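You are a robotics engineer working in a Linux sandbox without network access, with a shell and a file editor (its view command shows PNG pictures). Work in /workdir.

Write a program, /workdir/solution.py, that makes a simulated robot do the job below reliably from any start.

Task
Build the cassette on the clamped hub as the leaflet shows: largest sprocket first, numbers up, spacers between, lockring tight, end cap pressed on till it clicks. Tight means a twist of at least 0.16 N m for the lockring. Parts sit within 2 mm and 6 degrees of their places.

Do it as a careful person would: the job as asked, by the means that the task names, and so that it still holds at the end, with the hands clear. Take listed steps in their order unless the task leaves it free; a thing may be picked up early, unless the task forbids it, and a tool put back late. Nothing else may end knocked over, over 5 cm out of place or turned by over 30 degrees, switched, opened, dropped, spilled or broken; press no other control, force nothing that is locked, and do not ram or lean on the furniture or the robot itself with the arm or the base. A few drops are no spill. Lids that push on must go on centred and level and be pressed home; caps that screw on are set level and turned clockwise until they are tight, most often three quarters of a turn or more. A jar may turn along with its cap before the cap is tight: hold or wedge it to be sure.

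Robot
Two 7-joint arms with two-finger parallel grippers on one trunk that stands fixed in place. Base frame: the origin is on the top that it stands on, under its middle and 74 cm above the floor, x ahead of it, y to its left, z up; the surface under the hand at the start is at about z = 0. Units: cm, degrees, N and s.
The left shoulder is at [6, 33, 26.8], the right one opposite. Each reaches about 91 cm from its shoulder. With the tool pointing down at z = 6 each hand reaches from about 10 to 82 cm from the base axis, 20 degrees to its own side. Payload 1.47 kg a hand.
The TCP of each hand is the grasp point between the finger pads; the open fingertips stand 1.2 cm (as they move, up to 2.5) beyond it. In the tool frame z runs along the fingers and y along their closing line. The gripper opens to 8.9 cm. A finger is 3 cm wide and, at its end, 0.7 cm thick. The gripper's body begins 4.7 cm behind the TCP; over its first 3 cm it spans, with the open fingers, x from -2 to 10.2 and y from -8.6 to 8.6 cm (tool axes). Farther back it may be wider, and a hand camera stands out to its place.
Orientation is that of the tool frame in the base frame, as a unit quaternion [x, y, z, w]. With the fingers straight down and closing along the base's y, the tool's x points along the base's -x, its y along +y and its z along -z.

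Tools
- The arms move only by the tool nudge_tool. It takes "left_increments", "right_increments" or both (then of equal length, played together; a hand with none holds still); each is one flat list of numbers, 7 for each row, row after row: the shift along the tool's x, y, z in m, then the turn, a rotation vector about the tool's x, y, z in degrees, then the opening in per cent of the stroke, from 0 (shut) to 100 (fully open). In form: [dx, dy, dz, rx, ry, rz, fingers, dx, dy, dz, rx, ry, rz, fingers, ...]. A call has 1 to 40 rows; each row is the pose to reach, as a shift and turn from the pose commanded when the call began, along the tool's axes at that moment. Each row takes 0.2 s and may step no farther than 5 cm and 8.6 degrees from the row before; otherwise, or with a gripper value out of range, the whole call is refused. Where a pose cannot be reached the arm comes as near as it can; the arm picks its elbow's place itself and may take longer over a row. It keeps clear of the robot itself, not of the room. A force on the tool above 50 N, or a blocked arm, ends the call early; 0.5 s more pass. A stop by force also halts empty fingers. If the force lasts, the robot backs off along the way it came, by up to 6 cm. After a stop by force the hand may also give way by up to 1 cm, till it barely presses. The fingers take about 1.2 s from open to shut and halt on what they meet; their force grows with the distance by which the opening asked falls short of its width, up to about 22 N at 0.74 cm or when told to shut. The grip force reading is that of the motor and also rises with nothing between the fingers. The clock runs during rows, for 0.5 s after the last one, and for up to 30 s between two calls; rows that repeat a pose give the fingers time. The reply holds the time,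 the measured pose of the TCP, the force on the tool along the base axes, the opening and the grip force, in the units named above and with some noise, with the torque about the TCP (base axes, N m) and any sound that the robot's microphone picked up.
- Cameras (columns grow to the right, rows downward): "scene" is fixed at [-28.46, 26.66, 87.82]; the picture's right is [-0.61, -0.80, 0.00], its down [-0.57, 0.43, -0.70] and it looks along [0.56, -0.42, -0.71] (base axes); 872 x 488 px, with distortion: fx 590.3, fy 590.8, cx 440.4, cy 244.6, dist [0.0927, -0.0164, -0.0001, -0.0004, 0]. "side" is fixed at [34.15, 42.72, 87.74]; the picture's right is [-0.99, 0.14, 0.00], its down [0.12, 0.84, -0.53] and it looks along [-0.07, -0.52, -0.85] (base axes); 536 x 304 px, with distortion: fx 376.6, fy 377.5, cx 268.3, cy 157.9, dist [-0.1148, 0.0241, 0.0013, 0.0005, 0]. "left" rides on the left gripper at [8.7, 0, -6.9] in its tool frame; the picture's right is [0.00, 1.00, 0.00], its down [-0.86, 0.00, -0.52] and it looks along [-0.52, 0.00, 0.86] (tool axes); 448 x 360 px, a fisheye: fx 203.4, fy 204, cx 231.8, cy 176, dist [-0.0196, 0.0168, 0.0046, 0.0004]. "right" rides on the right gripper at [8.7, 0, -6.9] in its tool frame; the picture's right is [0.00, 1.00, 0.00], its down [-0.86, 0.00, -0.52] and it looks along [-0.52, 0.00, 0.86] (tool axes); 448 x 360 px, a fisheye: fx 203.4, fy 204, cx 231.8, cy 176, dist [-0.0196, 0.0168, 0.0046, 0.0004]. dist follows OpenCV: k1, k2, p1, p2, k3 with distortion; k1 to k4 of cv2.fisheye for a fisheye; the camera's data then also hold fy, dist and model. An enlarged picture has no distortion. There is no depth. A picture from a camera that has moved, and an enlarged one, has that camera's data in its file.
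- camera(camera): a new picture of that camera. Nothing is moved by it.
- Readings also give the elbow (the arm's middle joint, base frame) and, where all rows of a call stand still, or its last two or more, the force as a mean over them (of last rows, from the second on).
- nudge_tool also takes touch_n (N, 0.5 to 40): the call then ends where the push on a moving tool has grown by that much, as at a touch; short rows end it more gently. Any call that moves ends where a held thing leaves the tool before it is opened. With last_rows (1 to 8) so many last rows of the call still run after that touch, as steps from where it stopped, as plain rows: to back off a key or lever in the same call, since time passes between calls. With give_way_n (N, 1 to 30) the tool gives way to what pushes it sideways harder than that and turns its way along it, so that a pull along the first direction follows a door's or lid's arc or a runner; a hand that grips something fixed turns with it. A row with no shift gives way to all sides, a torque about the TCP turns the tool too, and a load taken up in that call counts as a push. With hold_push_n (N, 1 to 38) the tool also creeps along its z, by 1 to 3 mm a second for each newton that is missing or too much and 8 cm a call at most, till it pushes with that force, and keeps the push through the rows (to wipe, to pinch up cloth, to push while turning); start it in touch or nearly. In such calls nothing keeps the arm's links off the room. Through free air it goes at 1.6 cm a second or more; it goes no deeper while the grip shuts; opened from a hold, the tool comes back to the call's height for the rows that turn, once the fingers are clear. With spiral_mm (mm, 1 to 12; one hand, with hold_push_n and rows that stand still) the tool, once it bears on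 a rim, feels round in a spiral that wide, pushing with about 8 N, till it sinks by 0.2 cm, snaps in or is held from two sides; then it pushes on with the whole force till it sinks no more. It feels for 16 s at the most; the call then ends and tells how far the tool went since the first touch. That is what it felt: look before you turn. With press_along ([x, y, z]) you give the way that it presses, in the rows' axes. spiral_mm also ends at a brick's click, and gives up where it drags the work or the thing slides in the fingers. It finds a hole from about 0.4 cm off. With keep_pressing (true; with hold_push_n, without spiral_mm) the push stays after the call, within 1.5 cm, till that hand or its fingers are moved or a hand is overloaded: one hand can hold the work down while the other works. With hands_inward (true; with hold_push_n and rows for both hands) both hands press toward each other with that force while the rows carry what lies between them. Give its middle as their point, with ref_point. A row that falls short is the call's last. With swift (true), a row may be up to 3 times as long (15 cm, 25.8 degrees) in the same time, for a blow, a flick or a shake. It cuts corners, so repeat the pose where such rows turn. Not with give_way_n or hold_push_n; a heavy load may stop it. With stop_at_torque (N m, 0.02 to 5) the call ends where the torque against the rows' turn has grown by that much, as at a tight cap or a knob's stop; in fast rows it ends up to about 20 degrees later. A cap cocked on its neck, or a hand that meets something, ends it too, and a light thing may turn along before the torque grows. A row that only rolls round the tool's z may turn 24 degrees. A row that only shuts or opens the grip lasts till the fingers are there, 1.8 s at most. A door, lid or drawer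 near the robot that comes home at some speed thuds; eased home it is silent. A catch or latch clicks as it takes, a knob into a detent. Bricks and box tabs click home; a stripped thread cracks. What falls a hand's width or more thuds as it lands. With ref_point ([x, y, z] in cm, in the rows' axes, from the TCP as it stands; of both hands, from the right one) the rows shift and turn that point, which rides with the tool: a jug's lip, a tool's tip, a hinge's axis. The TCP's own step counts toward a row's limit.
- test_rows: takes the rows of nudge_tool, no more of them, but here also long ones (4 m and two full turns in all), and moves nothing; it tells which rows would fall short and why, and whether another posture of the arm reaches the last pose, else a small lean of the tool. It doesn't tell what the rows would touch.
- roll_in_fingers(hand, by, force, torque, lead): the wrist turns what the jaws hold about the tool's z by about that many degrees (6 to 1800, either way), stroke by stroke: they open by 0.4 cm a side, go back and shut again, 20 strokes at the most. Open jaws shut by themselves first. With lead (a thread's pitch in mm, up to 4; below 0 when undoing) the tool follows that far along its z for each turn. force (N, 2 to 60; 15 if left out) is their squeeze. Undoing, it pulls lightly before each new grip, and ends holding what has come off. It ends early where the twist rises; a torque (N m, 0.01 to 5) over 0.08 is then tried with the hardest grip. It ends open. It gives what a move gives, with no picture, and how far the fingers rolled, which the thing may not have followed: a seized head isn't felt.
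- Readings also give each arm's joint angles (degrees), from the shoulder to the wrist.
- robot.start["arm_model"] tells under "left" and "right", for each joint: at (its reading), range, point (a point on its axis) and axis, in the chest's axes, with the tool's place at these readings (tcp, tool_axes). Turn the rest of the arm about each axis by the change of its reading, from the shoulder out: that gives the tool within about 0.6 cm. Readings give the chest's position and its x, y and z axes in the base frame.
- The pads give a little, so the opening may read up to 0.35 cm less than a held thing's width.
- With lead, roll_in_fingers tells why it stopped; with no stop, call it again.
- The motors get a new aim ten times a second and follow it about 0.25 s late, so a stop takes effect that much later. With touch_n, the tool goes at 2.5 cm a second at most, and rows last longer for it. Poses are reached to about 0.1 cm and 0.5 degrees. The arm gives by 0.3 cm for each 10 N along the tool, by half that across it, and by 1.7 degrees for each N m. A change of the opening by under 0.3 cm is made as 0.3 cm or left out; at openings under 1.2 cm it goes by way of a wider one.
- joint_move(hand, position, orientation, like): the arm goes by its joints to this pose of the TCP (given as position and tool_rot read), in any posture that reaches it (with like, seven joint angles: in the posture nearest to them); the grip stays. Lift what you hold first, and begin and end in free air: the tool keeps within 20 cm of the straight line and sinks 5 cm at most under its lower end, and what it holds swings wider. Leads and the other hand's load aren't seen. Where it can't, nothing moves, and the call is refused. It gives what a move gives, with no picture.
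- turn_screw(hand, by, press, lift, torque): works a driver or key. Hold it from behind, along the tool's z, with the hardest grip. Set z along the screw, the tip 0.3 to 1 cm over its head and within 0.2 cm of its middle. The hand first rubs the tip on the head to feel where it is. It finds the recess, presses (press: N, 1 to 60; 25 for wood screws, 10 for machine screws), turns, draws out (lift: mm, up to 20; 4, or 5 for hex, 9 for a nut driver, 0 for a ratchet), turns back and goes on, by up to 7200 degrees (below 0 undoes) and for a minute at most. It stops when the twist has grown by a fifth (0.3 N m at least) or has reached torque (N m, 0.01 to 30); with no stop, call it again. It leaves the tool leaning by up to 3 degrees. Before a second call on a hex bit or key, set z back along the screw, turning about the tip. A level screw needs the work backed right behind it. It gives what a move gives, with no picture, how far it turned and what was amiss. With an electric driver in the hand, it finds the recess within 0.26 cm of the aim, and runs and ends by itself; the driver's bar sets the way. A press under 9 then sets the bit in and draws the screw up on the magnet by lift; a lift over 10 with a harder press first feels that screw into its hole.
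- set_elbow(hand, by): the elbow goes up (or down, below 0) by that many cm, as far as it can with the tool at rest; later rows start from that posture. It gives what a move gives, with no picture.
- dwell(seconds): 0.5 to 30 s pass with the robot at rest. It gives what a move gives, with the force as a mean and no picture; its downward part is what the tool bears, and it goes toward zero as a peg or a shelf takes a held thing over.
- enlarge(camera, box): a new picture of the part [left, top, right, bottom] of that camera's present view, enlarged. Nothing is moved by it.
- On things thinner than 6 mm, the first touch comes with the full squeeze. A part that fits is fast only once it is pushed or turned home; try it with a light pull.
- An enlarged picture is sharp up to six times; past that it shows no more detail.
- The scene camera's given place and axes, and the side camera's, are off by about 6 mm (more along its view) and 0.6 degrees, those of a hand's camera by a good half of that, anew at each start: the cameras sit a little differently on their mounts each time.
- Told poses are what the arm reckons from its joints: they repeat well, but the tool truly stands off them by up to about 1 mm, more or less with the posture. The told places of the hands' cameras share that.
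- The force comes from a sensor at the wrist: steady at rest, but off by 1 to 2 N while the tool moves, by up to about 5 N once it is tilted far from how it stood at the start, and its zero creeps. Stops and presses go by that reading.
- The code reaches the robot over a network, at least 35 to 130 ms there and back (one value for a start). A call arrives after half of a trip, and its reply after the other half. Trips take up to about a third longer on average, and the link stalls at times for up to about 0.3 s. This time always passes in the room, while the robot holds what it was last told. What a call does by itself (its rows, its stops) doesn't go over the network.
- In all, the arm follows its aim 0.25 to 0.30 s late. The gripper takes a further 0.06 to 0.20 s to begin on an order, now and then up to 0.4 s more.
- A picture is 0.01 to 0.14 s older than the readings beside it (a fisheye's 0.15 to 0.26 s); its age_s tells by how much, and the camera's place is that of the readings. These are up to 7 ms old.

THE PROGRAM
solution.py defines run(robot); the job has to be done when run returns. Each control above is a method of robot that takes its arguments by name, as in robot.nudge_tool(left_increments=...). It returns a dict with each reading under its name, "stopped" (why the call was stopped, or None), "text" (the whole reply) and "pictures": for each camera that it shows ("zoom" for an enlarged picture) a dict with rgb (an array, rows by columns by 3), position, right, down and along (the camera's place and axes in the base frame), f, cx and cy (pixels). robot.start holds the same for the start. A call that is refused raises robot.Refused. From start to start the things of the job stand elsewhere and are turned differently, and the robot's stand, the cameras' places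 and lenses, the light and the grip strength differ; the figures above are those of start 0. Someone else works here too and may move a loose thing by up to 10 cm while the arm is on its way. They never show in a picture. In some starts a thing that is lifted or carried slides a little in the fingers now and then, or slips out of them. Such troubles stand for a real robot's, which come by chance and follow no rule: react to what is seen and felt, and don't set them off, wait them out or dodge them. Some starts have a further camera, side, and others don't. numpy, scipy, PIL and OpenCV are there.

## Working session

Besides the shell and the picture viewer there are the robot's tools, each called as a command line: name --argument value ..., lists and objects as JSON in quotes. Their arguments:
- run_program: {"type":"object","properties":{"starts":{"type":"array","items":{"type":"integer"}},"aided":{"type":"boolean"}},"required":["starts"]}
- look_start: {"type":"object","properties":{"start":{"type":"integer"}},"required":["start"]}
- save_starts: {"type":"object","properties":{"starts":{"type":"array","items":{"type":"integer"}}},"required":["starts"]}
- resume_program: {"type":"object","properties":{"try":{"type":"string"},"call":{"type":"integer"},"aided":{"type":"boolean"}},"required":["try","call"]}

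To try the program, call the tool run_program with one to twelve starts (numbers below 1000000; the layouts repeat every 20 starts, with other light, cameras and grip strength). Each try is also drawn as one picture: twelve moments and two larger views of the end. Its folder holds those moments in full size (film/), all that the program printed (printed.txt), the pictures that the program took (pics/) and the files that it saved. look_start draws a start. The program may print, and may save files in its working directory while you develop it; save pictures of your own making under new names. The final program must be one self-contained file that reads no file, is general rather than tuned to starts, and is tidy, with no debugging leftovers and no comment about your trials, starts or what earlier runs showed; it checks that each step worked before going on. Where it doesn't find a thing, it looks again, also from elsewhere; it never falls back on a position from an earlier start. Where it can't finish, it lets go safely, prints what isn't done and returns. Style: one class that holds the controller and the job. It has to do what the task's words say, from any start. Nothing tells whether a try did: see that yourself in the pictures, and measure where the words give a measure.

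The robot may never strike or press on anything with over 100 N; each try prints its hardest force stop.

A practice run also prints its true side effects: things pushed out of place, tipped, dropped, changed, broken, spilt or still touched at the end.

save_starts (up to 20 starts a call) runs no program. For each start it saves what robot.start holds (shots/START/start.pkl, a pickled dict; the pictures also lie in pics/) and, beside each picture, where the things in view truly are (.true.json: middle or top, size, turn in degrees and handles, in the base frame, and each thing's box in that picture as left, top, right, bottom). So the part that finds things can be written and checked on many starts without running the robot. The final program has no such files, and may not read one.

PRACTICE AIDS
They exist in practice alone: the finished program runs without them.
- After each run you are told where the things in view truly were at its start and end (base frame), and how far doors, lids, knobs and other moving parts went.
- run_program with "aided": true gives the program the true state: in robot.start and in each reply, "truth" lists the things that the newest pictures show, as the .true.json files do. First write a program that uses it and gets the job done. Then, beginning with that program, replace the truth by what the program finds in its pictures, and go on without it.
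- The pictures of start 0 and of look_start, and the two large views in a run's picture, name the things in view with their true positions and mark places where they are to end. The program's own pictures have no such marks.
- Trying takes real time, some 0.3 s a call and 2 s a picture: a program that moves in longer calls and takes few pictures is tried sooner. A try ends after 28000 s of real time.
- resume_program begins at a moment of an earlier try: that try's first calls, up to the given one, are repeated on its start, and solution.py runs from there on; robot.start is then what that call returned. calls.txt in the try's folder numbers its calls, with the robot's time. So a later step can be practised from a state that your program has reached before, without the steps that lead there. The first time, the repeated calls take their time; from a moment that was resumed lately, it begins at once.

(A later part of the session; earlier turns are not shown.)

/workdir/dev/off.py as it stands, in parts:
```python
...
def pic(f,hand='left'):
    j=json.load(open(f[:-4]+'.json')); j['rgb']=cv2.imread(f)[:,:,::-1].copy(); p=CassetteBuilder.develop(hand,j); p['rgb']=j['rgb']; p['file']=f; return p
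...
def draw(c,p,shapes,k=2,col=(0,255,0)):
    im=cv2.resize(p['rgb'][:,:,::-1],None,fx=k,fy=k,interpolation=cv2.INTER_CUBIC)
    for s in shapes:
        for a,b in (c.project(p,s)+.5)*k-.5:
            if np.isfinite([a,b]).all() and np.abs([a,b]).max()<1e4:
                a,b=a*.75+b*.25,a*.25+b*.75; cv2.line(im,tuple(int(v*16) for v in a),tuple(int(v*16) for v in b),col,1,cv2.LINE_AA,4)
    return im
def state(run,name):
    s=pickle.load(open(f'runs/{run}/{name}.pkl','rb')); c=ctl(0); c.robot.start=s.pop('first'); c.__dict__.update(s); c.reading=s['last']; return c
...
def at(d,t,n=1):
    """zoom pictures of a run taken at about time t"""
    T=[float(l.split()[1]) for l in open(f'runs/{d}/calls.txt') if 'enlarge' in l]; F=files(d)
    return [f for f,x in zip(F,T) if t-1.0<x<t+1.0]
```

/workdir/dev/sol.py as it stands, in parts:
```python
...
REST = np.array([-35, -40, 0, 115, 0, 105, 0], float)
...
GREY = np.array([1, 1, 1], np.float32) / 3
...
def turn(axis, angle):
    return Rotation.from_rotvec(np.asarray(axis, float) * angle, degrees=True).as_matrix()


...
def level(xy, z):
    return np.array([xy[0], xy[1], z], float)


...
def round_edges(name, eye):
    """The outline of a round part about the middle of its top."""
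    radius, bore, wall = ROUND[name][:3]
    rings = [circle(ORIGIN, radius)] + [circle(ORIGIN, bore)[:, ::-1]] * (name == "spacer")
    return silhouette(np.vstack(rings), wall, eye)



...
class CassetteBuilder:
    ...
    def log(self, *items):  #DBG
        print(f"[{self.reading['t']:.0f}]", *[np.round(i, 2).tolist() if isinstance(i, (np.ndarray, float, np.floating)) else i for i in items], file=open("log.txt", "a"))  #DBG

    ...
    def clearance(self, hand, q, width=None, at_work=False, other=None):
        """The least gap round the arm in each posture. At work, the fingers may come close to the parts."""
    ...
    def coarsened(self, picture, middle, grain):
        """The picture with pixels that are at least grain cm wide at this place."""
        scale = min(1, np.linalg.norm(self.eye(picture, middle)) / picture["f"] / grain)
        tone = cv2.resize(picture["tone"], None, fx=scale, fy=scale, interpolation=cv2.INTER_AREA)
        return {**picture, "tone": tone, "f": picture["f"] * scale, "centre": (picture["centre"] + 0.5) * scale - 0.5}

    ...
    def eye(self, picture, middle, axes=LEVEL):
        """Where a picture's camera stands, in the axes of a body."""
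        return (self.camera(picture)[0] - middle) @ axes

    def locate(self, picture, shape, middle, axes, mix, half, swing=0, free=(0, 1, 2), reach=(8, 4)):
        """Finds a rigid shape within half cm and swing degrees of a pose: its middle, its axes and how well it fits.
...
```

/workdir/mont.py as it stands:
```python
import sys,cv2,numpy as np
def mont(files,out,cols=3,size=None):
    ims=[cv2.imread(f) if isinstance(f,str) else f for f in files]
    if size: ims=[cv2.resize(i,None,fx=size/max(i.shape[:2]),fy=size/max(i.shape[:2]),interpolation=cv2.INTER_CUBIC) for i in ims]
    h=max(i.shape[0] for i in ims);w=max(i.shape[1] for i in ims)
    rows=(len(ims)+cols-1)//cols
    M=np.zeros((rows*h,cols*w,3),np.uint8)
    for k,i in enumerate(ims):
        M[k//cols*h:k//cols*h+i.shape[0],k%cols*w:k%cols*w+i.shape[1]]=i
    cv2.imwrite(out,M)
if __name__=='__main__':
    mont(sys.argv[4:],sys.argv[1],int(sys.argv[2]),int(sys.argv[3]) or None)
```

View /workdir/v/a.png

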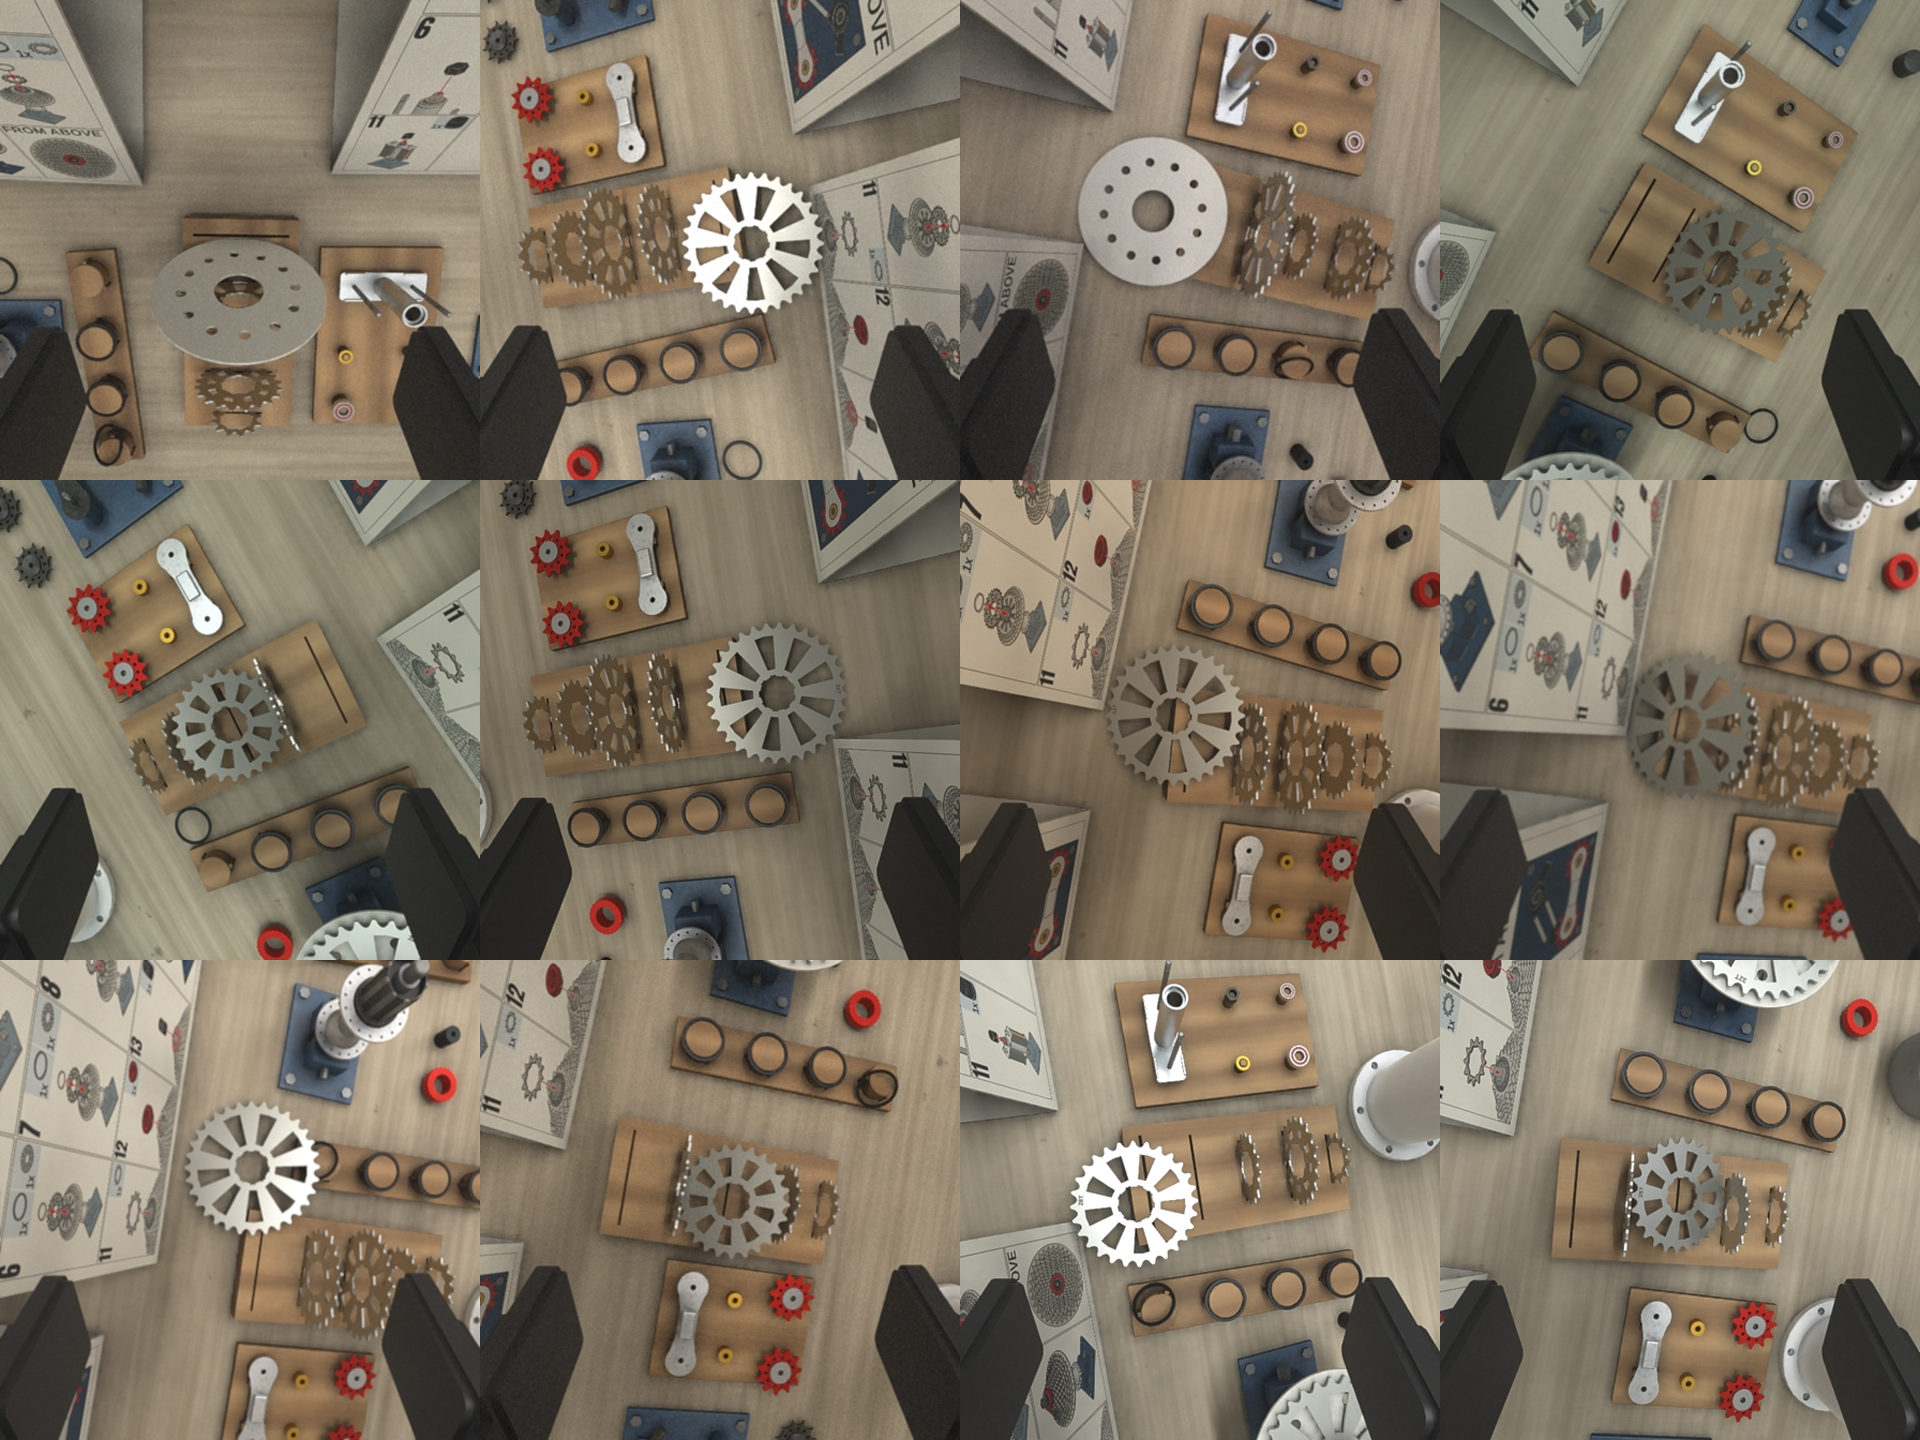

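```bash
cd /workdir; cat dev/off.py dev/dd.py dev/x40.py; cat dev/x44.py; cat lg.sh emb.sh; ls runs | tail -30
```

```text
import sys,glob,json,pickle,time,os; sys.path.insert(0,'/workdir/dev'); sys.path.insert(0,'/workdir'); os.chdir('/workdir')
os.system('cat src/p*.py > dev/sol.py')
from sol import *
from true import TRUE
from mont import mont
np.set_printoptions(precision=2,suppress=True,linewidth=200)
class Fake:
    class Refused(Exception): pass
    def __init__(s,n): s.start=pickle.load(open(f'shots/{n%20}/start.pkl','rb'))
def ctl(n=0):
    c=CassetteBuilder(Fake(n)); c.log=lambda *a: print(*[np.round(i,2) if isinstance(i,(float,np.ndarray)) else i for i in a]); return c
def pic(f,hand='left'):
    j=json.load(open(f[:-4]+'.json')); j['rgb']=cv2.imread(f)[:,:,::-1].copy(); p=CassetteBuilder.develop(hand,j); p['rgb']=j['rgb']; p['file']=f; return p
def files(d): return sorted(glob.glob(f'runs/{d}/pics/*_zoom.png'),key=lambda f:int(os.path.basename(f).split('_')[0]))
def draw(c,p,shapes,k=2,col=(0,255,0)):
    im=cv2.resize(p['rgb'][:,:,::-1],None,fx=k,fy=k,interpolation=cv2.INTER_CUBIC)
    for s in shapes:
        for a,b in (c.project(p,s)+.5)*k-.5:
            if np.isfinite([a,b]).all() and np.abs([a,b]).max()<1e4:
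                a,b=a*.75+b*.25,a*.25+b*.75; cv2.line(im,tuple(int(v*16) for v in a),tuple(int(v*16) for v in b),col,1,cv2.LINE_AA,4)
    return im
def state(run,name):
    s=pickle.load(open(f'runs/{run}/{name}.pkl','rb')); c=ctl(0); c.robot.start=s.pop('first'); c.__dict__.update(s); c.reading=s['last']; return c
def why(c,hand,track,width,n=150):
    for m,(p,ax) in enumerate(track):
        q=c.rng.uniform([-120, -70, -120, 40, -170, 0, -170], [120, 90, 120, 170, 170, 150, 170],(n,7))
        q,ok=c.inverse(hand,p,ax,q,50); q=q[ok]
        q=q[np.minimum(q - JOINT_RANGE[:, 0], JOINT_RANGE[:, 1] - q).min(1)>13] if len(q) else q
        if not len(q): print('  ',m,'no ik'); continue
        g=c.clearance(hand,q,width,m>0,REST); b=g.argmax(); ce,r,link=c.balls(hand,q[b],width); k=(link>=2)&((link<8)|(m==0))
        bx=[]
        for middle,axes,half in c.boxes:
            out=np.abs((ce[0,k]-middle)@axes)-half; bx.append((np.linalg.norm(np.maximum(out,0),axis=1)+np.minimum(out.max(1),0)-r[k]).min())
        print('  ',m,len(q),g[b].round(1),q[b].round(),'col',drum_gap(ce[:,link>=3],r[link>=3],COLUMNS).round(1),'drums',drum_gap(ce[:,k],r[k],c.drums()).round(1),'box',np.round(bx,1))

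def at(d,t,n=1):
    """zoom pictures of a run taken at about time t"""
    T=[float(l.split()[1]) for l in open(f'runs/{d}/calls.txt') if 'enlarge' in l]; F=files(d)
    return [f for f,x in zip(F,T) if t-1.0<x<t+1.0]
from off import *
def load():
    out=[]
    for d in sorted(glob.glob('runs/044_start*')):
        d=d[5:]; F=files(d)
        for r in pickle.load(open(f'runs/{d}/rec.pkl','rb')):
            r['run']=d; r['F']=[[(F[n],h) for n,h,_,_ in st] for st in r['stations']]; out.append(r)
    return out
NAMES=['spoke guard','thirty-two','twenty-eight','twenty-five']
def target(r):
    if r['tag']=='spacer':
        S=[t for t in r['truth'] if 'spacer' in t['name'] and (t['tilt']>3 or abs(t['centre'][2]-2.7)>.15)] or [t for t in r['truth'] if 'spacer' in t['name']]
        return min(S,key=lambda t:np.linalg.norm(np.array(t['centre'][:2])-r['where'][:2]))
    return next((t for t in r['truth'] if NAMES[r['tag']] in t['name']),None)
def sweep(c,hand):
    p0,ax=c.aim[hand]; c.glide(hand,[(p0,ax)],rest=2); F0=c.force(hand); out=[]
    for j in (0,1):
        ends=[]
        for s in (1,-1):
            for d in (0.1,0.17,0.24,0.31):
                c.glide(hand,[(p0+ax[:,j]*s*d,ax)],rest=2)
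                f=-(c.force(hand)-F0)@ax[:,j]*s
                if f>2.0: break
            ends.append(((c.pose(hand)[0]-p0)@ax[:,j],f))
        mid=(ends[0][0]+ends[1][0])/2
        c.log('sweep',j,np.round(ends,3).tolist()); p0=p0+ax[:,j]*mid; c.glide(hand,[(p0,ax)])
    return p0,ax
def things(c):
    out={}
    for cam in ('scene','left','right'):
        for t in c.robot.camera(camera=cam).get('truth',[]): out[t['name']+str(np.round(t['centre'][0]))*('spacer' in t['name'])]=t
    return out
def run(robot):
    import traceback
    c=CassetteBuilder(robot); T0={t['name']:t for t in robot.start.get('truth',[])}
    for name,step in c.steps()[:3]:
        if not c.persist(name,step): return
    ROUND['spacer']=ROUND['spacer'][:5]+(0.75,)
    hand,offset,held=c.take_round('spacer',c.spacers); REC=[]
    for b0 in (0,120,240):
      try:
        turns=[turn(UP,b)@held.T for b in range(b0,b0+120,20)]
        tracks=[[(level(c.axis[hand],z)-a@offset,a) for z in (20.6,18.1,11.3)] for a in turns]
        c.glide(hand,tracks[c.go(hand,tracks)][1:2])
        offset,held=c.round_in_hand(hand,'spacer',offset,held)
        axis,axes=c.find_stack(hand),c.pose(hand)[1]; r={'hand':hand,'hi':c.pose(hand),'offset':offset,'held':held,'axis_hi':axis,'t':c.reading['t']}
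        tilt=np.degrees(np.cross(axes@held[:,2],UP)); axes=turn(tilt,np.linalg.norm(tilt)>3)@axes
        c.glide(hand,[(level(axis,15.3)-axes@offset,axes)],step=1.5,rest=2)
        axis=c.find_stack(hand); r.update(lo=c.pose(hand),axis_lo=axis)
        aim=axis-0.06*axes[:,0]
        c.glide(hand,[(level(aim,15.1)-axes@offset,axes)],rest=2); r['pre']=c.pose(hand); r['aim']=c.aim[hand]
        ok=c.thread(hand,offset,level(aim,13.3),axes,13.6,4); r['ok']=ok
        if ok:
            c.glide(hand,[(level(c.aim[hand][0]+axes@offset,13.6)-axes@offset,c.aim[hand][1])])
            p,ax=sweep(c,hand); r['true']=(p,ax); r['pose_true']=c.pose(hand)
            c.log('BIAS',hand,round(bearing_of(ax[:,0])),'hi',((p+ax@offset-r['axis_hi'])@ax)[:2],'lo',((p+ax@offset-axis)@ax)[:2],'cal',((p+ax@offset-c.axis[hand])@ax)[:2],'z',r['axis_hi'][2],axis[2])
        REC.append(r); pickle.dump(REC,open('rec.pkl','wb'))
        c.shift(hand,UP*7,step=1.0)
      except RuntimeError as e: c.log('ERR',e)
    save(c,'a')
    for t in things(c).values(): T0[t['name']]=t
    others=[np.array(t['centre']) for n,t in T0.items() if 'lockring' in n or 'cap' in n]
    cand=[np.array([x,y,0.]) for x in np.arange(17,24,1.) for y in np.arange(-14,15,1.)]
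    def room(p): return min([np.linalg.norm((p-o)[:2])-2 for o in others]+[np.linalg.norm((p-c.hub)[:2])-9]+[max(abs(p[0]-c.hub[0])-12.5,abs(p[1]-c.hub[1])-31)])
    spot=max(cand,key=room); c.log('spot',spot,room(spot),others)
    flat=room(spot)>1.5
    try:
      if flat:
        tracks=[[(level(spot,z)-a@offset,a) for z in (12,3,0.75)] for a in [turn(UP,b)@held.T for b in range(0,360,20)]]
        tr=tracks[c.go(hand,tracks)]; c.glide(hand,tr[1:2]); c.glide(hand,[(tr[2][0]-UP*.3,tr[2][1])],step=.3,touch_n=4)
        c.log('bench touch',c.pose(hand)[0][2]-finger_reach(c.width(hand)))
        c.let_go(hand,5.1); c.shift(hand,UP*4)
        top,_,share=c.find_round(c.snap(hand,level(spot,.25),3.7),'spacer',level(spot,.25),1.0); c.log('flat spacer',top,share)
        ax=c.aim[hand][1]; c.glide(hand,[(level(top,.6+finger_reach(4.8)),ax)],opening=4.8)
        c.glide(hand,[(level(top,-.3+finger_reach(4.8)),ax)],step=.15,touch_n=3); z=c.pose(hand)[0][2]; c.log('touch',z-finger_reach(c.width(hand)),c.force(hand))
        c.glide(hand,[(level(top,z+finger_reach(4.2)-finger_reach(c.width(hand))-.02),ax)],rest=0); c.grip(hand,0); c.log('closed',c.width(hand),c.force(hand))
        p=c.pose(hand)[0]; offset=(level(top,.255)-p)@ax; held=ax.T
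        c.shift(hand,UP*8); c.log('lifted',c.width(hand)); c.load[hand]=np.array([[*offset,2.5]])
      c.set_round(hand,'spacer',offset,held,15.3,seat(1)+.09+.255,5); c.snap(hand,level(c.hub,11.2),4); truth(c,'spacer')
      c.shift(hand,-UP*2); c.snap(hand,level(c.hub,11.2),4); c.shift(hand,UP*2)
    except RuntimeError as e: c.log('ERR',e); c.clear_hands()
    save(c,'b')
    if room(spot)<3: return
    k=2; hand,offset,held=c.take_plate(k); p,ax=c.pose(hand)
    tracks=[]
    for b in range(0,360,20):
        along=turn(np.cross(heading(b),UP),25)@-heading(b)
        a=tool_frame(along,np.sign(ax[2,1])*unit(UP-along*along[2])); tracks.append([(level(spot,12)-a@offset,a),(level(spot,6.5)-a@offset,a)])
    tr=tracks[c.go(hand,tracks)]; c.glide(hand,tr[1:]); c.let_go(hand,3.0); c.shift(hand,-tr[1][1][:,2]*8); c.racked.pop(k); c.park(hand)
    c.overview(c.hub+np.array([-10,0,40]),c.hub+np.array([-5,0,0]),28)
    t=[t for n,t in things(c).items() if 'twenty-eight' in n][0]; c.log('dropped',t['centre'],t['tilt'],'spot',spot); save(c,'c')
    if t['tilt']>5 and t['tilt']<175: return
    mid=np.array(t['centre'],float); R=PLATES[k][1]
    for lean in (7,0,15):
      try:
        pic=c.overview(level(mid,26),mid,R+2); hand=pic['hand']
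        mid,plate,share=max((c.find_plate(pic,k,mid,turn(UP,y),.6,20) for y in range(0,360,40)),key=share_of); c.log('flat plate',mid,bearing_of(plate[:,0]),np.degrees(plate[:2,2]),share)
        rim=R*np.cos(np.pi/28); inner=1.62 if lean>10 else 1.3 if lean else 0.6; w=rim-inner; op=w+(0.5 if not lean else 0.7)
        def track(b,s,mid):
            out=plate@heading(90+b*360/28); out=unit(out*[1,1,0]); a=turn(out,lean*s)@tool_frame(-UP,out*(1 if b%2 else -1))
            low=-a[:,0]*np.sign(a[2,0])*(1.5-(0.09/np.tan(np.radians(lean)))) if lean else ORIGIN
            tips=level(mid,0)+out*(rim+inner)/2-low*[1,1,0]+UP*1.5*abs(a[2,0])
            return [(tips-a[:,2]*finger_reach(op)+UP*z,a) for z in (9,4,0.6,-.3)]
        holds=[(b,s) for b in range(28) for s in (1,-1)]
        hand,n=c.send([track(*h,mid) for h in holds],op); tr=track(*holds[n],mid); c.glide(hand,tr[1:2])
        m2,plate,share=c.find_plate(c.snap(hand,mid,R+1),k,mid,plate,.5,3); c.log('again',m2-mid,share); mid=m2; tr=track(*holds[n],mid)
        c.glide(hand,tr[2:3]); c.glide(hand,tr[3:],step=.15,touch_n=3); c.log('touch',lean,c.pose(hand)[0][2]-tr[3][0][2]-.3,c.force(hand)); c.snap(hand,mid,R)
        c.shift(hand,UP*(finger_reach(w)-finger_reach(op)-.02),rest=0); c.grip(hand,0); c.log('closed',lean,c.width(hand),w,c.force(hand)); down=c.aim[hand]
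        c.shift(hand,UP*6,step=1); c.log('LIFTED',lean,c.width(hand),c.force(hand)); c.snap(hand,mid+UP*6,R+1)
        t=[t for n,t in things(c).items() if 'twenty-eight' in n][0]; c.log('now',t['centre'],t['tilt'])
        c.glide(hand,[down],step=.6,touch_n=4)
      except RuntimeError as e: c.log('ERR',lean,e)
      c.let_go(hand,op); c.shift(hand,UP*8)
      t=[t for n,t in things(c).items() if 'twenty-eight' in n][0]; mid=np.array(t['centre'],float)
import pickle
class Drop(CassetteBuilder):
    mode=None; nshots=0
    def snap(self,hand,target,radius):
        self.nshots+=1; return super().snap(hand,target,radius)
    def drop(self,hand):
        p,ax=self.aim[hand]; d=self.dice
        self.glide(hand,[(p+level(d.normal(0,.45,2),0),turn(d.normal(0,2.5,3),1)@ax)])
        self.where=self.pose(hand)[0]+self.pose(hand)[1][:,2]*(5 if self.width(hand)<1 else 1.5)
        self.let_go(hand,self.width(hand)+1.2); self.glide(hand,[self.aim[hand]],rest=5); self.mode=None; raise RuntimeError('dropped')
    def pick(self,hand,track,least,most):
        super().pick(hand,track,least,most)
        if self.mode=='top': self.drop(hand)
    def hop(self,hand,q):
        if self.mode=='carry' and not self.opening[hand]:
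            q0=self.joints(hand); super().hop(hand,q0+(q-q0)*self.dice.uniform(.25,.9)); self.drop(hand)
        return super().hop(hand,q)
    def all_truth(self):
        T={}
        for cam in ('scene',self.nearer_hand(),self.last_viewer):
            for t in self.robot.camera(camera=cam).get('truth',[]): T[(t['name'],*t['centre'])]=t
        return list(T.values())
    def views(self,tag,eyes,radius,base):
        rec={'tag':tag,'where':self.where,'stations':[],'racked':dict(self.racked),'stacked':dict(self.stacked)}; target=level(self.where,4 if radius>15 else 2)
        for e in eyes:
            try:
                eye=level(self.where,0)+e
                hand,_=self.send([[self.camera_pose(eye,target,b)] for b in range(0,360,20)],STROKE); self.last_viewer=hand
                p,ax=self.aim[hand]; st=[]
                for d in (ORIGIN,base*ax[:,1],base*ax@CAMERA_AXES[:,1]*-1):
                    self.glide(hand,[(p+d,ax)],rest=2); st.append((self.nshots,hand,self.pose(hand),self.width(hand))); self.snap(hand,target,radius)
                rec['stations'].append(st)
            except RuntimeError as x: self.log('ERR view',x)
        rec['truth']=self.all_truth(); self.REC.append(rec); pickle.dump(self.REC,open('rec.pkl','wb'))
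        self.log('DROP',tag,self.where,[(t['name'],t['centre'],t['tilt']) for t in rec['truth'] if (tag=='spacer')==('spacer' in t['name']) and (min(abs(t['tilt']-90),t['tilt'] if tag=='spacer' and abs(t['centre'][2]-2.7)<.1 else 99)>3)])
def run(robot):
    c=Drop(robot); c.REC=[]; c.dice=np.random.default_rng(int(abs(robot.start['left_position'][0]*1000+robot.start['right_position'][1]*77)))
    c.persist('survey',c.survey); c.checkpoint(20); v=c.dice.integers(0,4); ks=(0,1); c.log('VARIANT',v)
    if v==1:
        for k in (0,1): c.persist('p',partial(c.fit_plate,k))
        ks=(2,3)
    for n in range(2):
        c.mode='top'
        try: c.take_round('pegged spacer',c.spacers)
        except RuntimeError as e:
            c.clear_hands()
            if 'dropped' in str(e):
                s=np.sign(c.hub[1]-c.where[1]); c.views('spacer',[np.array([-6,0,26]),np.array([3,0,28])],10,3.5)
    for k in ks:
        c.mode='carry' if v==2 else 'top'
        try: c.take_plate(k)
        except RuntimeError as e:
            c.clear_hands(); c.racked.pop(k,None)
            if 'dropped' in str(e):
                s=np.sign(c.hub[1]-c.where[1]); c.views(k,[np.array([8,0,40]),np.array([-14,0,38]),np.array([-3,13*s,38])],20,5)
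            else: c.log('ERR',e)
    c.clear_hands()
#!/bin/bash
# compact log of a run: lg.sh dir [from-regex] [lines]
sed -n "/${2:-.}/,\$p" runs/$1/log.txt | grep -v '] jm' | awk '!/glide/ || /stopped|sound|reach/' | sed -E "s/np.float64//g; s/, \[[0-9.]+, [0-9.]+, 0\.[23]\]\)/)/g; s/stopped in row ([0-9]+) .*/STOP\1/; s/sprocket //g" | cut -c1-${4:-210} | head -${3:-70}
#!/bin/bash
# emb.sh run name -> dev/state.py, prints the call number
python3 - "$@" <<'P'
import sys,pickle,base64
d,n=sys.argv[1:3]; b=open(f'runs/{d}/{n}.pkl','rb').read(); s=pickle.loads(b)
open('dev/state.py','w').write(f"\nimport base64,pickle\nSTATE={base64.b64encode(b)!r}\ndef restore(robot):\n    s=pickle.loads(base64.b64decode(STATE)); first=s.pop('first'); now=robot.start\n    class R:\n        def __getattr__(_,k): return first if k=='start' else getattr(robot,k)\n    c=CassetteBuilder(R()); c.__dict__.update(s); c.reading=now if 'left_position' in now else s['last']; return c\n")
L=[l.split() for l in open(f'runs/{d}/calls.txt')]
print([l for l in L if abs(float(l[1])-s['last']['t'])<.16])
P
042_start214
042_start215
042_start216
042_start217
042_start218
042_start219
043_start232
043_start233
043_start234
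043_start235
043_start236
043_start237
043_start238
043_start239
043_start240
043_start241
043_start242
043_start243
044_start244
044_start245
044_start246
044_start247
044_start248
044_start249
044_start250
044_start251
044_start252
044_start253
044_start254
044_start255
```

```bash
cd /workdir; grep -n -A28 "STEP lockring" runs/043_start234/log.txt | grep -v glide | cut -c1-260 | head -30; grep -h "roll " runs/043_start23[23]/log.txt | cut -c1-220; grep -h "in hand end cap" runs/043_*/log.txt | cut -c1-200
```

```text
776:[903] STEP lockring
777-[903] send {'left': 0, 'right': 0}
778-[903] jm right [48.07, -24.66, 35.8] [0.55, -8.35, 13.55, 104.4, -5.65, 85.4, -13.9] dq 0.3 None
779-[905] jm right [25.55, -46.69, 44.29] [-35.0, -40.0, 0.0, 115.0, 0.0, 105.0, -13.9] dq 1.6 None
781-[909] jm left [27.77, 19.88, 29.76] [-1.49, -55.59, 2.87, 152.68, 33.31, 82.96, -105.95] dq 0.26 None
783-[912] loose lockring [([20.4, 19.1, 1.2], 1.0)]
784-[912] send {'left': 61, 'right': 69}
786-[914] jm left [50.17, 11.38, 17.31] [57.99, -6.09, -36.09, 148.02, -26.69, 2.85, -49.37] dq 1.59 None
787-[917] jm left [13.76, -4.89, 10.43] [117.37, 43.52, -75.09, 143.24, -86.78, -77.0, 7.15] dq 4.62 None
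788-[919] REFUSED left [124.68, 67.27, -113.33, 160.2, -119.26, -76.12, 43.37] it found no way there; nothing moved
789-[919] REFUSED left [124.68, 67.27, -113.33, 160.2, -119.26, -76.12, 43.37] it found no way there; nothing moved
790-[919] jm left [18.91, 5.54, 10.34] [119.03, 48.95, -92.28, 148.41, -103.69, -77.0, 29.16] dq 3.15 None
791-[921] REFUSED left [124.68, 67.27, -113.33, 160.2, -119.26, -76.12, 43.37] it found no way there; nothing moved
792-[921] jm left [18.95, 14.53, 9.24] [124.02, 61.6, -102.42, 154.44, -114.93, -77.0, 41.69] dq 1.8 None
793-[922] REFUSED left [124.68, 67.27, -113.33, 160.2, -119.26, -76.12, 43.37] it found no way there; nothing moved
794-[922] jm left [15.34, 19.53, 7.11] [118.38, 61.66, -99.46, 163.0, -116.9, -77.0, 40.87] dq 1.76 None
795-[923] REFUSED left [124.68, 67.27, -113.33, 160.2, -119.26, -76.12, 43.37] it found no way there; nothing moved
796-[923] station fails left [124.68, 67.27, -113.33, 160.2, -119.26, -76.12, 43.37] 311.58
797-[923] jm left [20.39, 19.11, 10.82] [143.5, 34.24, -119.41, 154.9, -140.79, -50.84, 11.96] dq 2.96 None
800-[927] take lockring left 0 200 [20.46, 19.05, 1.41] [0.06, -0.07, 0.01] 0.94
--
884:[1289] STEP lockring
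886-[1290] jm left [35.83, 16.12, 22.0] [-9.85, -30.02, 34.91, 141.23, 18.37, 65.28, -126.62] dq 0.65 None
889-[1293] stack [-0.06, -0.12, 0.08] 0.41
893-[1350] roll 720.0 None : 5 [35.83, 16.07, 17.56]
895-[1386] roll 233.0 the twist at the wrist rose to the torque asked for : 4
896-stopped: the twist at the wrist rose to the torque asked for [35.85, 16.0, 17.29]
904-[1395] twists [0.27, 0.28, 0.37, 0.35]
907-[1398] jm left [35.83, 16.12, 22.0] [13.36, -25.14, 14.6, 141.78, 6.91, 62.82, -16.55] dq 0.12 None
911-[1402] press 15.3 0.01 None
[992] roll 720.0 None : 5 [35.81, -3.99, 17.5]
[1046] roll 720.0 None : 5 [35.8, -3.98, 17.25]
[1107] roll 677.0 the twist at the wrist rose to the torque asked for : 6
[1131] roll 1.0 the twist at the wrist rose to the torque asked for : 2
[973] roll 720.0 None : 6 [25.83, -4.0, 17.44]
[1027] roll 720.0 None : 6 [25.77, -3.98, 17.18]
[1080] roll 710.0 the twist at the wrist rose to the torque asked for : 6
[1177] in hand end cap slide [0.16, 0.19, -0.08] [13.28, 3.62] 0.69
[1125] in hand end cap slide [-0.02, 0.11, -0.02] [-0.07, -0.09] 0.83
[1435] in hand end cap slide [-0.05, 0.02, 0.05] [21.47, 0.73] 0.62
[1135] in hand end cap slide [-0.11, 0.01, 0.01] [1.4, -1.18] 0.96
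[1120] in hand end cap slide [0.02, -0.02, -0.16] [-0.33, -0.11] 0.85
[1193] in hand end cap slide [0.01, -0.03, -0.05] [-0.53, 0.99] 0.88
[1320] in hand end cap slide [-0.05, -0.07, -0.08] [-0.41, -0.42] 0.92
[1189] in hand end cap slide [0.23, -0.03, -0.28] [19.11, -7.23] 0.65
[1322] in hand end cap slide [-0.17, -0.03, 0.05] [-1.5, 1.81] 1.0
[1235] in hand end cap slide [0.02, -0.17, -0.05] [-0.49, -0.44] 0.67
```

```bash
cd /workdir; sed -n '812,883p' runs/043_start234/log.txt | grep -v "glide" | cut -c1-220; cat > dev/t50.py <<'E'
from off import *
ims=[]
for s,t in ((232,1177),(234,1435),(241,1189),(243,1235),(233,1125),(236,1135)):
    d=f'043_start{s}'; F=at(d,t); print(s,F)
    if F: ims.append(cv2.resize(cv2.imread(F[0]),(400,400)))
cv2.imwrite('v/a.png',np.vstack([np.hstack(ims[:3]),np.hstack((ims+ims)[3:6])]))
E
python3 dev/t50.py; grep -l "in hand end cap" runs/043_*/log.txt
```

```text
[942] stack [-0.04, -0.05, 0.07] 0.39
[945] thread [0.02, -0.01, 0.38] 0.6
[945] thread [0.02, -0.01, 0.38] 0.6
[948] jm left [35.83, 16.12, 22.0] [99.63, 29.95, -92.16, 114.61, -147.91, -69.89, 14.97] dq 0.14 None
[951] stack [-0.03, -0.07, 0.1] 0.41
[1015] roll 561.0 None : 8 [35.83, 16.04, 17.4]
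[1025] twists [-0.01, 0.0, -0.04, -0.01]
[1079] roll 162.0 the arm has no room for the strokes : 7
stopped: the arm has no room for the  [35.84, 15.99, 17.6]
[1088] twists [0.03, 0.0, -0.01, 0.03]
[1142] roll 162.0 the arm has no room for the strokes : 7
stopped: the arm has no room for the  [35.75, 16.04, 17.44]
[1151] twists [-0.05, 0.01, -0.02, -0.04]
[1200] roll 139.0 the arm has no room for the strokes : 6
stopped: the arm has no room for the  [35.81, 16.04, 17.3]
[1209] twists [0.01, 0.06, 0.06, 0.05]
[1270] roll 165.0 None : 7 [35.67, 15.92, 17.31]
[1281] twists [-0.02, 0.02, 0.0, 0.01]
[1281] TROUBLE lockring the lockring does not come tight
[1281] TRUTH trouble spoke guard:10.4 thirty-two:10.9 spacer:11.1 twenty-eight:11.3 twenty-five:11.8 spacer:12.0 twenty-two:12.2 spacer:12.4 twenty:12.6 spacer:12.8 eighteen:13.0 spacer:13.2 sixteen:13.4 spacer:13.6 four
[1281] ALL spoke guard[35.8,16.0,10.4]t0 thirty-two[35.8,16.0,10.9]t0 spacer[35.8,16.0,14.1]t0 twenty-eight[35.8,16.0,11.3]t0 spacer[35.8,16.0,11.1]t0 twenty-five[35.8,16.0,11.8]t0 spacer[35.8,16.0,12.0]t0 twenty-two[35.
[1283] jm left [54.39, 9.0, 40.85] [47.19, -10.89, -33.13, 115.82, -125.69, -19.4, -158.94] dq 1.49 None
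[1284] jm left [57.81, 39.8, 57.12] [18.38, -28.09, -18.67, 120.74, -76.07, 25.69, -142.28] dq 0.69 None
[1286] jm left [25.55, 46.69, 44.29] [-35.0, -40.0, 0.0, 115.0, 0.0, 105.0, -120.0] dq 0.5 None
232 ['runs/043_start232/pics/904_zoom.png', 'runs/043_start232/pics/905_zoom.png']
234 ['runs/043_start234/pics/926_zoom.png', 'runs/043_start234/pics/927_zoom.png']
241 ['runs/043_start241/pics/894_zoom.png', 'runs/043_start241/pics/895_zoom.png']
243 ['runs/043_start243/pics/930_zoom.png', 'runs/043_start243/pics/931_zoom.png']
233 ['runs/043_start233/pics/851_zoom.png', 'runs/043_start233/pics/852_zoom.png']
236 ['runs/043_start236/pics/859_zoom.png', 'runs/043_start236/pics/860_zoom.png']
runs/043_start232/log.txt
runs/043_start233/log.txt
runs/043_start234/log.txt
runs/043_start236/log.txt
runs/043_start237/log.txt
runs/043_start238/log.txt
runs/043_start239/log.txt
runs/043_start241/log.txt
runs/043_start242/log.txt
runs/043_start243/log.txt
```

```bash
cd /workdir; cat > dev/t51.py <<'E'
from off import *
c=state('043_start234','left2'); c.opening={'left':5.2,'right':5.2}
for q in ([99.63, 29.95, -92.16, 114.61, -147.91, -69.89, 14.97],[-9.85, -30.02, 34.91, 141.23, 18.37, 65.28, -126.62]):
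    Q=np.tile(q,(13,1)); Q[:,6]=np.arange(-170,171,28)[:13]
    print(Q[:,6]); print(c.clearance('left',Q,5.2,True,REST))
E
python3 dev/t51.py; for s in 232 233 236 237 238 239 241 242 243; do grep -B8 -m1 "] roll" runs/043_start$s/log.txt | grep jm | tail -1 | cut -c1-120; done
```

```text
[-170. -142. -114.  -86.  -58.  -30.   -2.   26.   54.   82.  110.  138.  166.]
[10.3 10.3 10.3 10.3 10.3 10.3 10.3 10.3 10.3 10.3 10.3 10.3 10.3]
[-170. -142. -114.  -86.  -58.  -30.   -2.   26.   54.   82.  110.  138.  166.]
[10.31 10.31 10.31 10.31 10.31 10.31 10.31 10.31 10.31 10.31 10.31 10.31 10.31]
[944] jm right [35.82, -4.02, 22.0] [6.4, -11.94, 35.73, 128.59, 7.91, 61.38, -62.27] dq 0.33 None
[916] jm left [25.76, -3.89, 22.0] [34.27, -10.18, 26.23, 128.14, 5.12, 61.11, 17.66] dq 0.36 None
[917] jm left [35.91, -13.95, 22.0] [8.98, 28.92, 60.17, 95.5, -26.31, 71.13, -85.16] dq 0.27 None
[890] jm right [30.79, 0.96, 22.0] [31.98, -9.35, 20.9, 127.78, 3.8, 61.02, -69.22] dq 1.5 None
[975] jm right [35.79, 16.02, 22.0] [31.22, 23.6, 33.62, 91.53, -13.73, 69.04, -32.44] dq 0.26 None
[1106] jm right [30.81, -3.98, 22.0] [42.18, -16.39, 6.78, 135.07, 2.18, 61.22, -52.36] dq 0.24 None
[960] jm right [30.74, 11.12, 22.0] [19.16, 9.94, 44.21, 109.42, -7.72, 63.63, 26.38] dq 0.22 None
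[1104] jm right [25.86, 1.0, 22.0] [35.98, -15.06, 22.16, 132.81, 6.41, 61.33, -45.63] dq 2.62 None
[1005] jm left [25.89, -4.13, 22.0] [-5.67, -19.63, 62.09, 126.99, 19.31, 63.83, -113.81] dq 3.07 None
```

View /workdir/v/a.png

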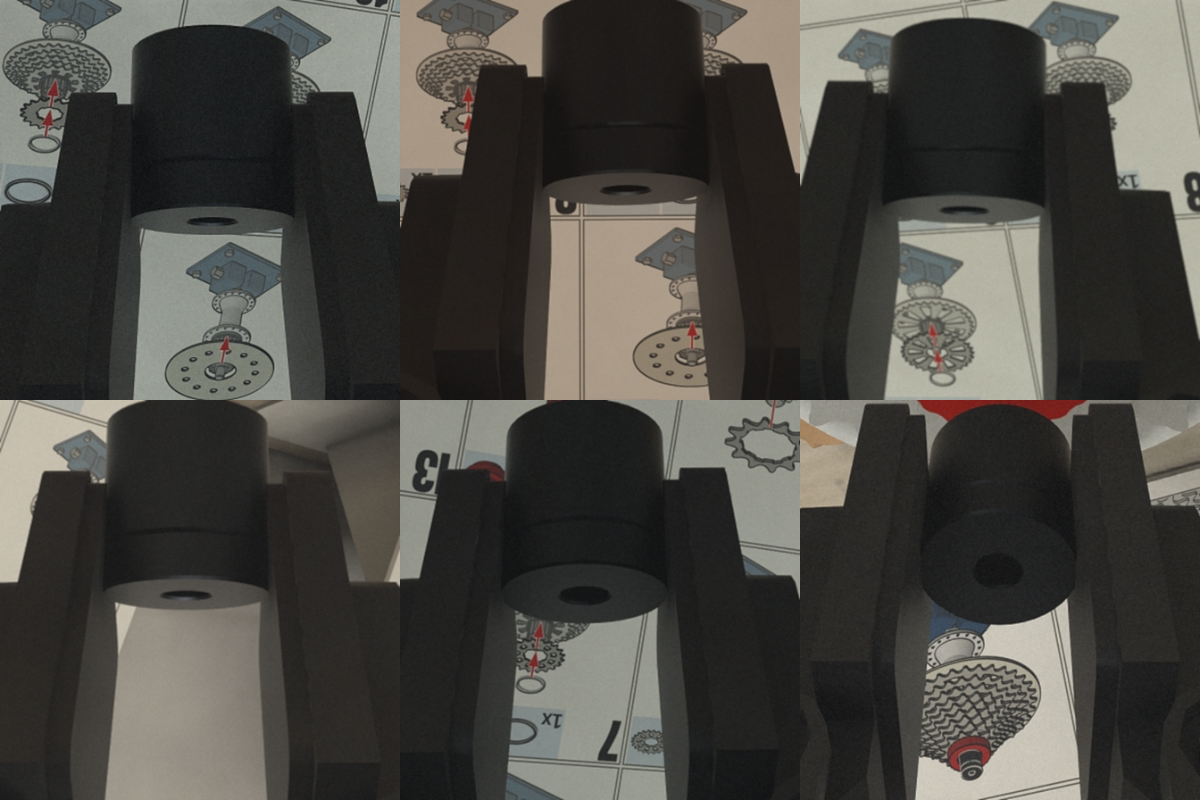

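```bash
cd /workdir; cat > dev/t50.py <<'E'
from off import *
import re
ims=[]
for s in (232,233,234,236,237,238,239,241,242,243):
    d=f'043_start{s}'; c=state(d,'left1'); L=open(f'runs/{d}/log.txt').read()
    t=int(re.search(r'\[(\d+)\] in hand end cap',L)[1]); hand=re.findall(r'take end cap (\w+) (-?\d+)',L)[-1]; 
    p=pic(at(d,t)[0],hand[0]); top=level(c.axis[hand[0]],20.1)
    pc=c.coarsened(p,top,0.025); y=p['axes'][:,0]; out=[]
    for tilt in (0,15,-15,30,-30):
        ax=turn(y,tilt); sh=round_edges('end cap',c.eye(pc,top,ax))
        m,a,sh_=c.locate(pc,sh,top,ax,GREY,1.0,free=range(3),reach=(20,8,3)); out.append((tilt,np.round(m-top,2).tolist(),round(sh_,2)))
        if not tilt: ims.append(cv2.resize(draw(c,p,[sh+m],1),(400,400)))
    print(s,hand,out[0],[o[2] for o in out[1:]])
cv2.imwrite('v/a.png',np.vstack([np.hstack(ims[:5]),np.hstack(ims[5:])]))
E
python3 dev/t50.py
```

```text
232 ('left', '-35') (0, [0.51, 0.07, -0.13], 0.58) [0.58, 0.25, 0.35, 0.27]
233 ('left', '-25') (0, [-0.02, 0.14, 0.0], 0.79) [0.23, 0.4, 0.4, 0.4]
234 ('right', '-35') (0, [-0.14, -0.0, 0.04], 0.6) [0.4, 0.29, 0.33, 0.23]
236 ('left', '0') (0, [0.04, -0.04, -0.0], 0.9) [0.56, 0.71, 0.19, 0.38]
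237 ('right', '-15') (0, [-0.01, 0.11, 0.15], 0.88) [0.27, 0.6, 0.27, 0.38]
238 ('right', '0') (0, [0.07, -0.04, 0.08], 0.9) [0.54, 0.75, 0.19, 0.33]
239 ('left', '-25') (0, [0.02, -0.07, 0.05], 0.88) [0.4, 0.44, 0.35, 0.31]
241 ('right', '-35') (0, [0.44, -0.16, -0.14], 0.54) [0.6, 0.4, 0.29, 0.29]
242 ('right', '0') (0, [-0.0, 0.07, 0.04], 0.92) [0.6, 0.73, 0.27, 0.33]
243 ('left', '-35') (0, [0.56, 0.3, -0.25], 0.35) [0.42, 0.33, 0.23, 0.29]
```

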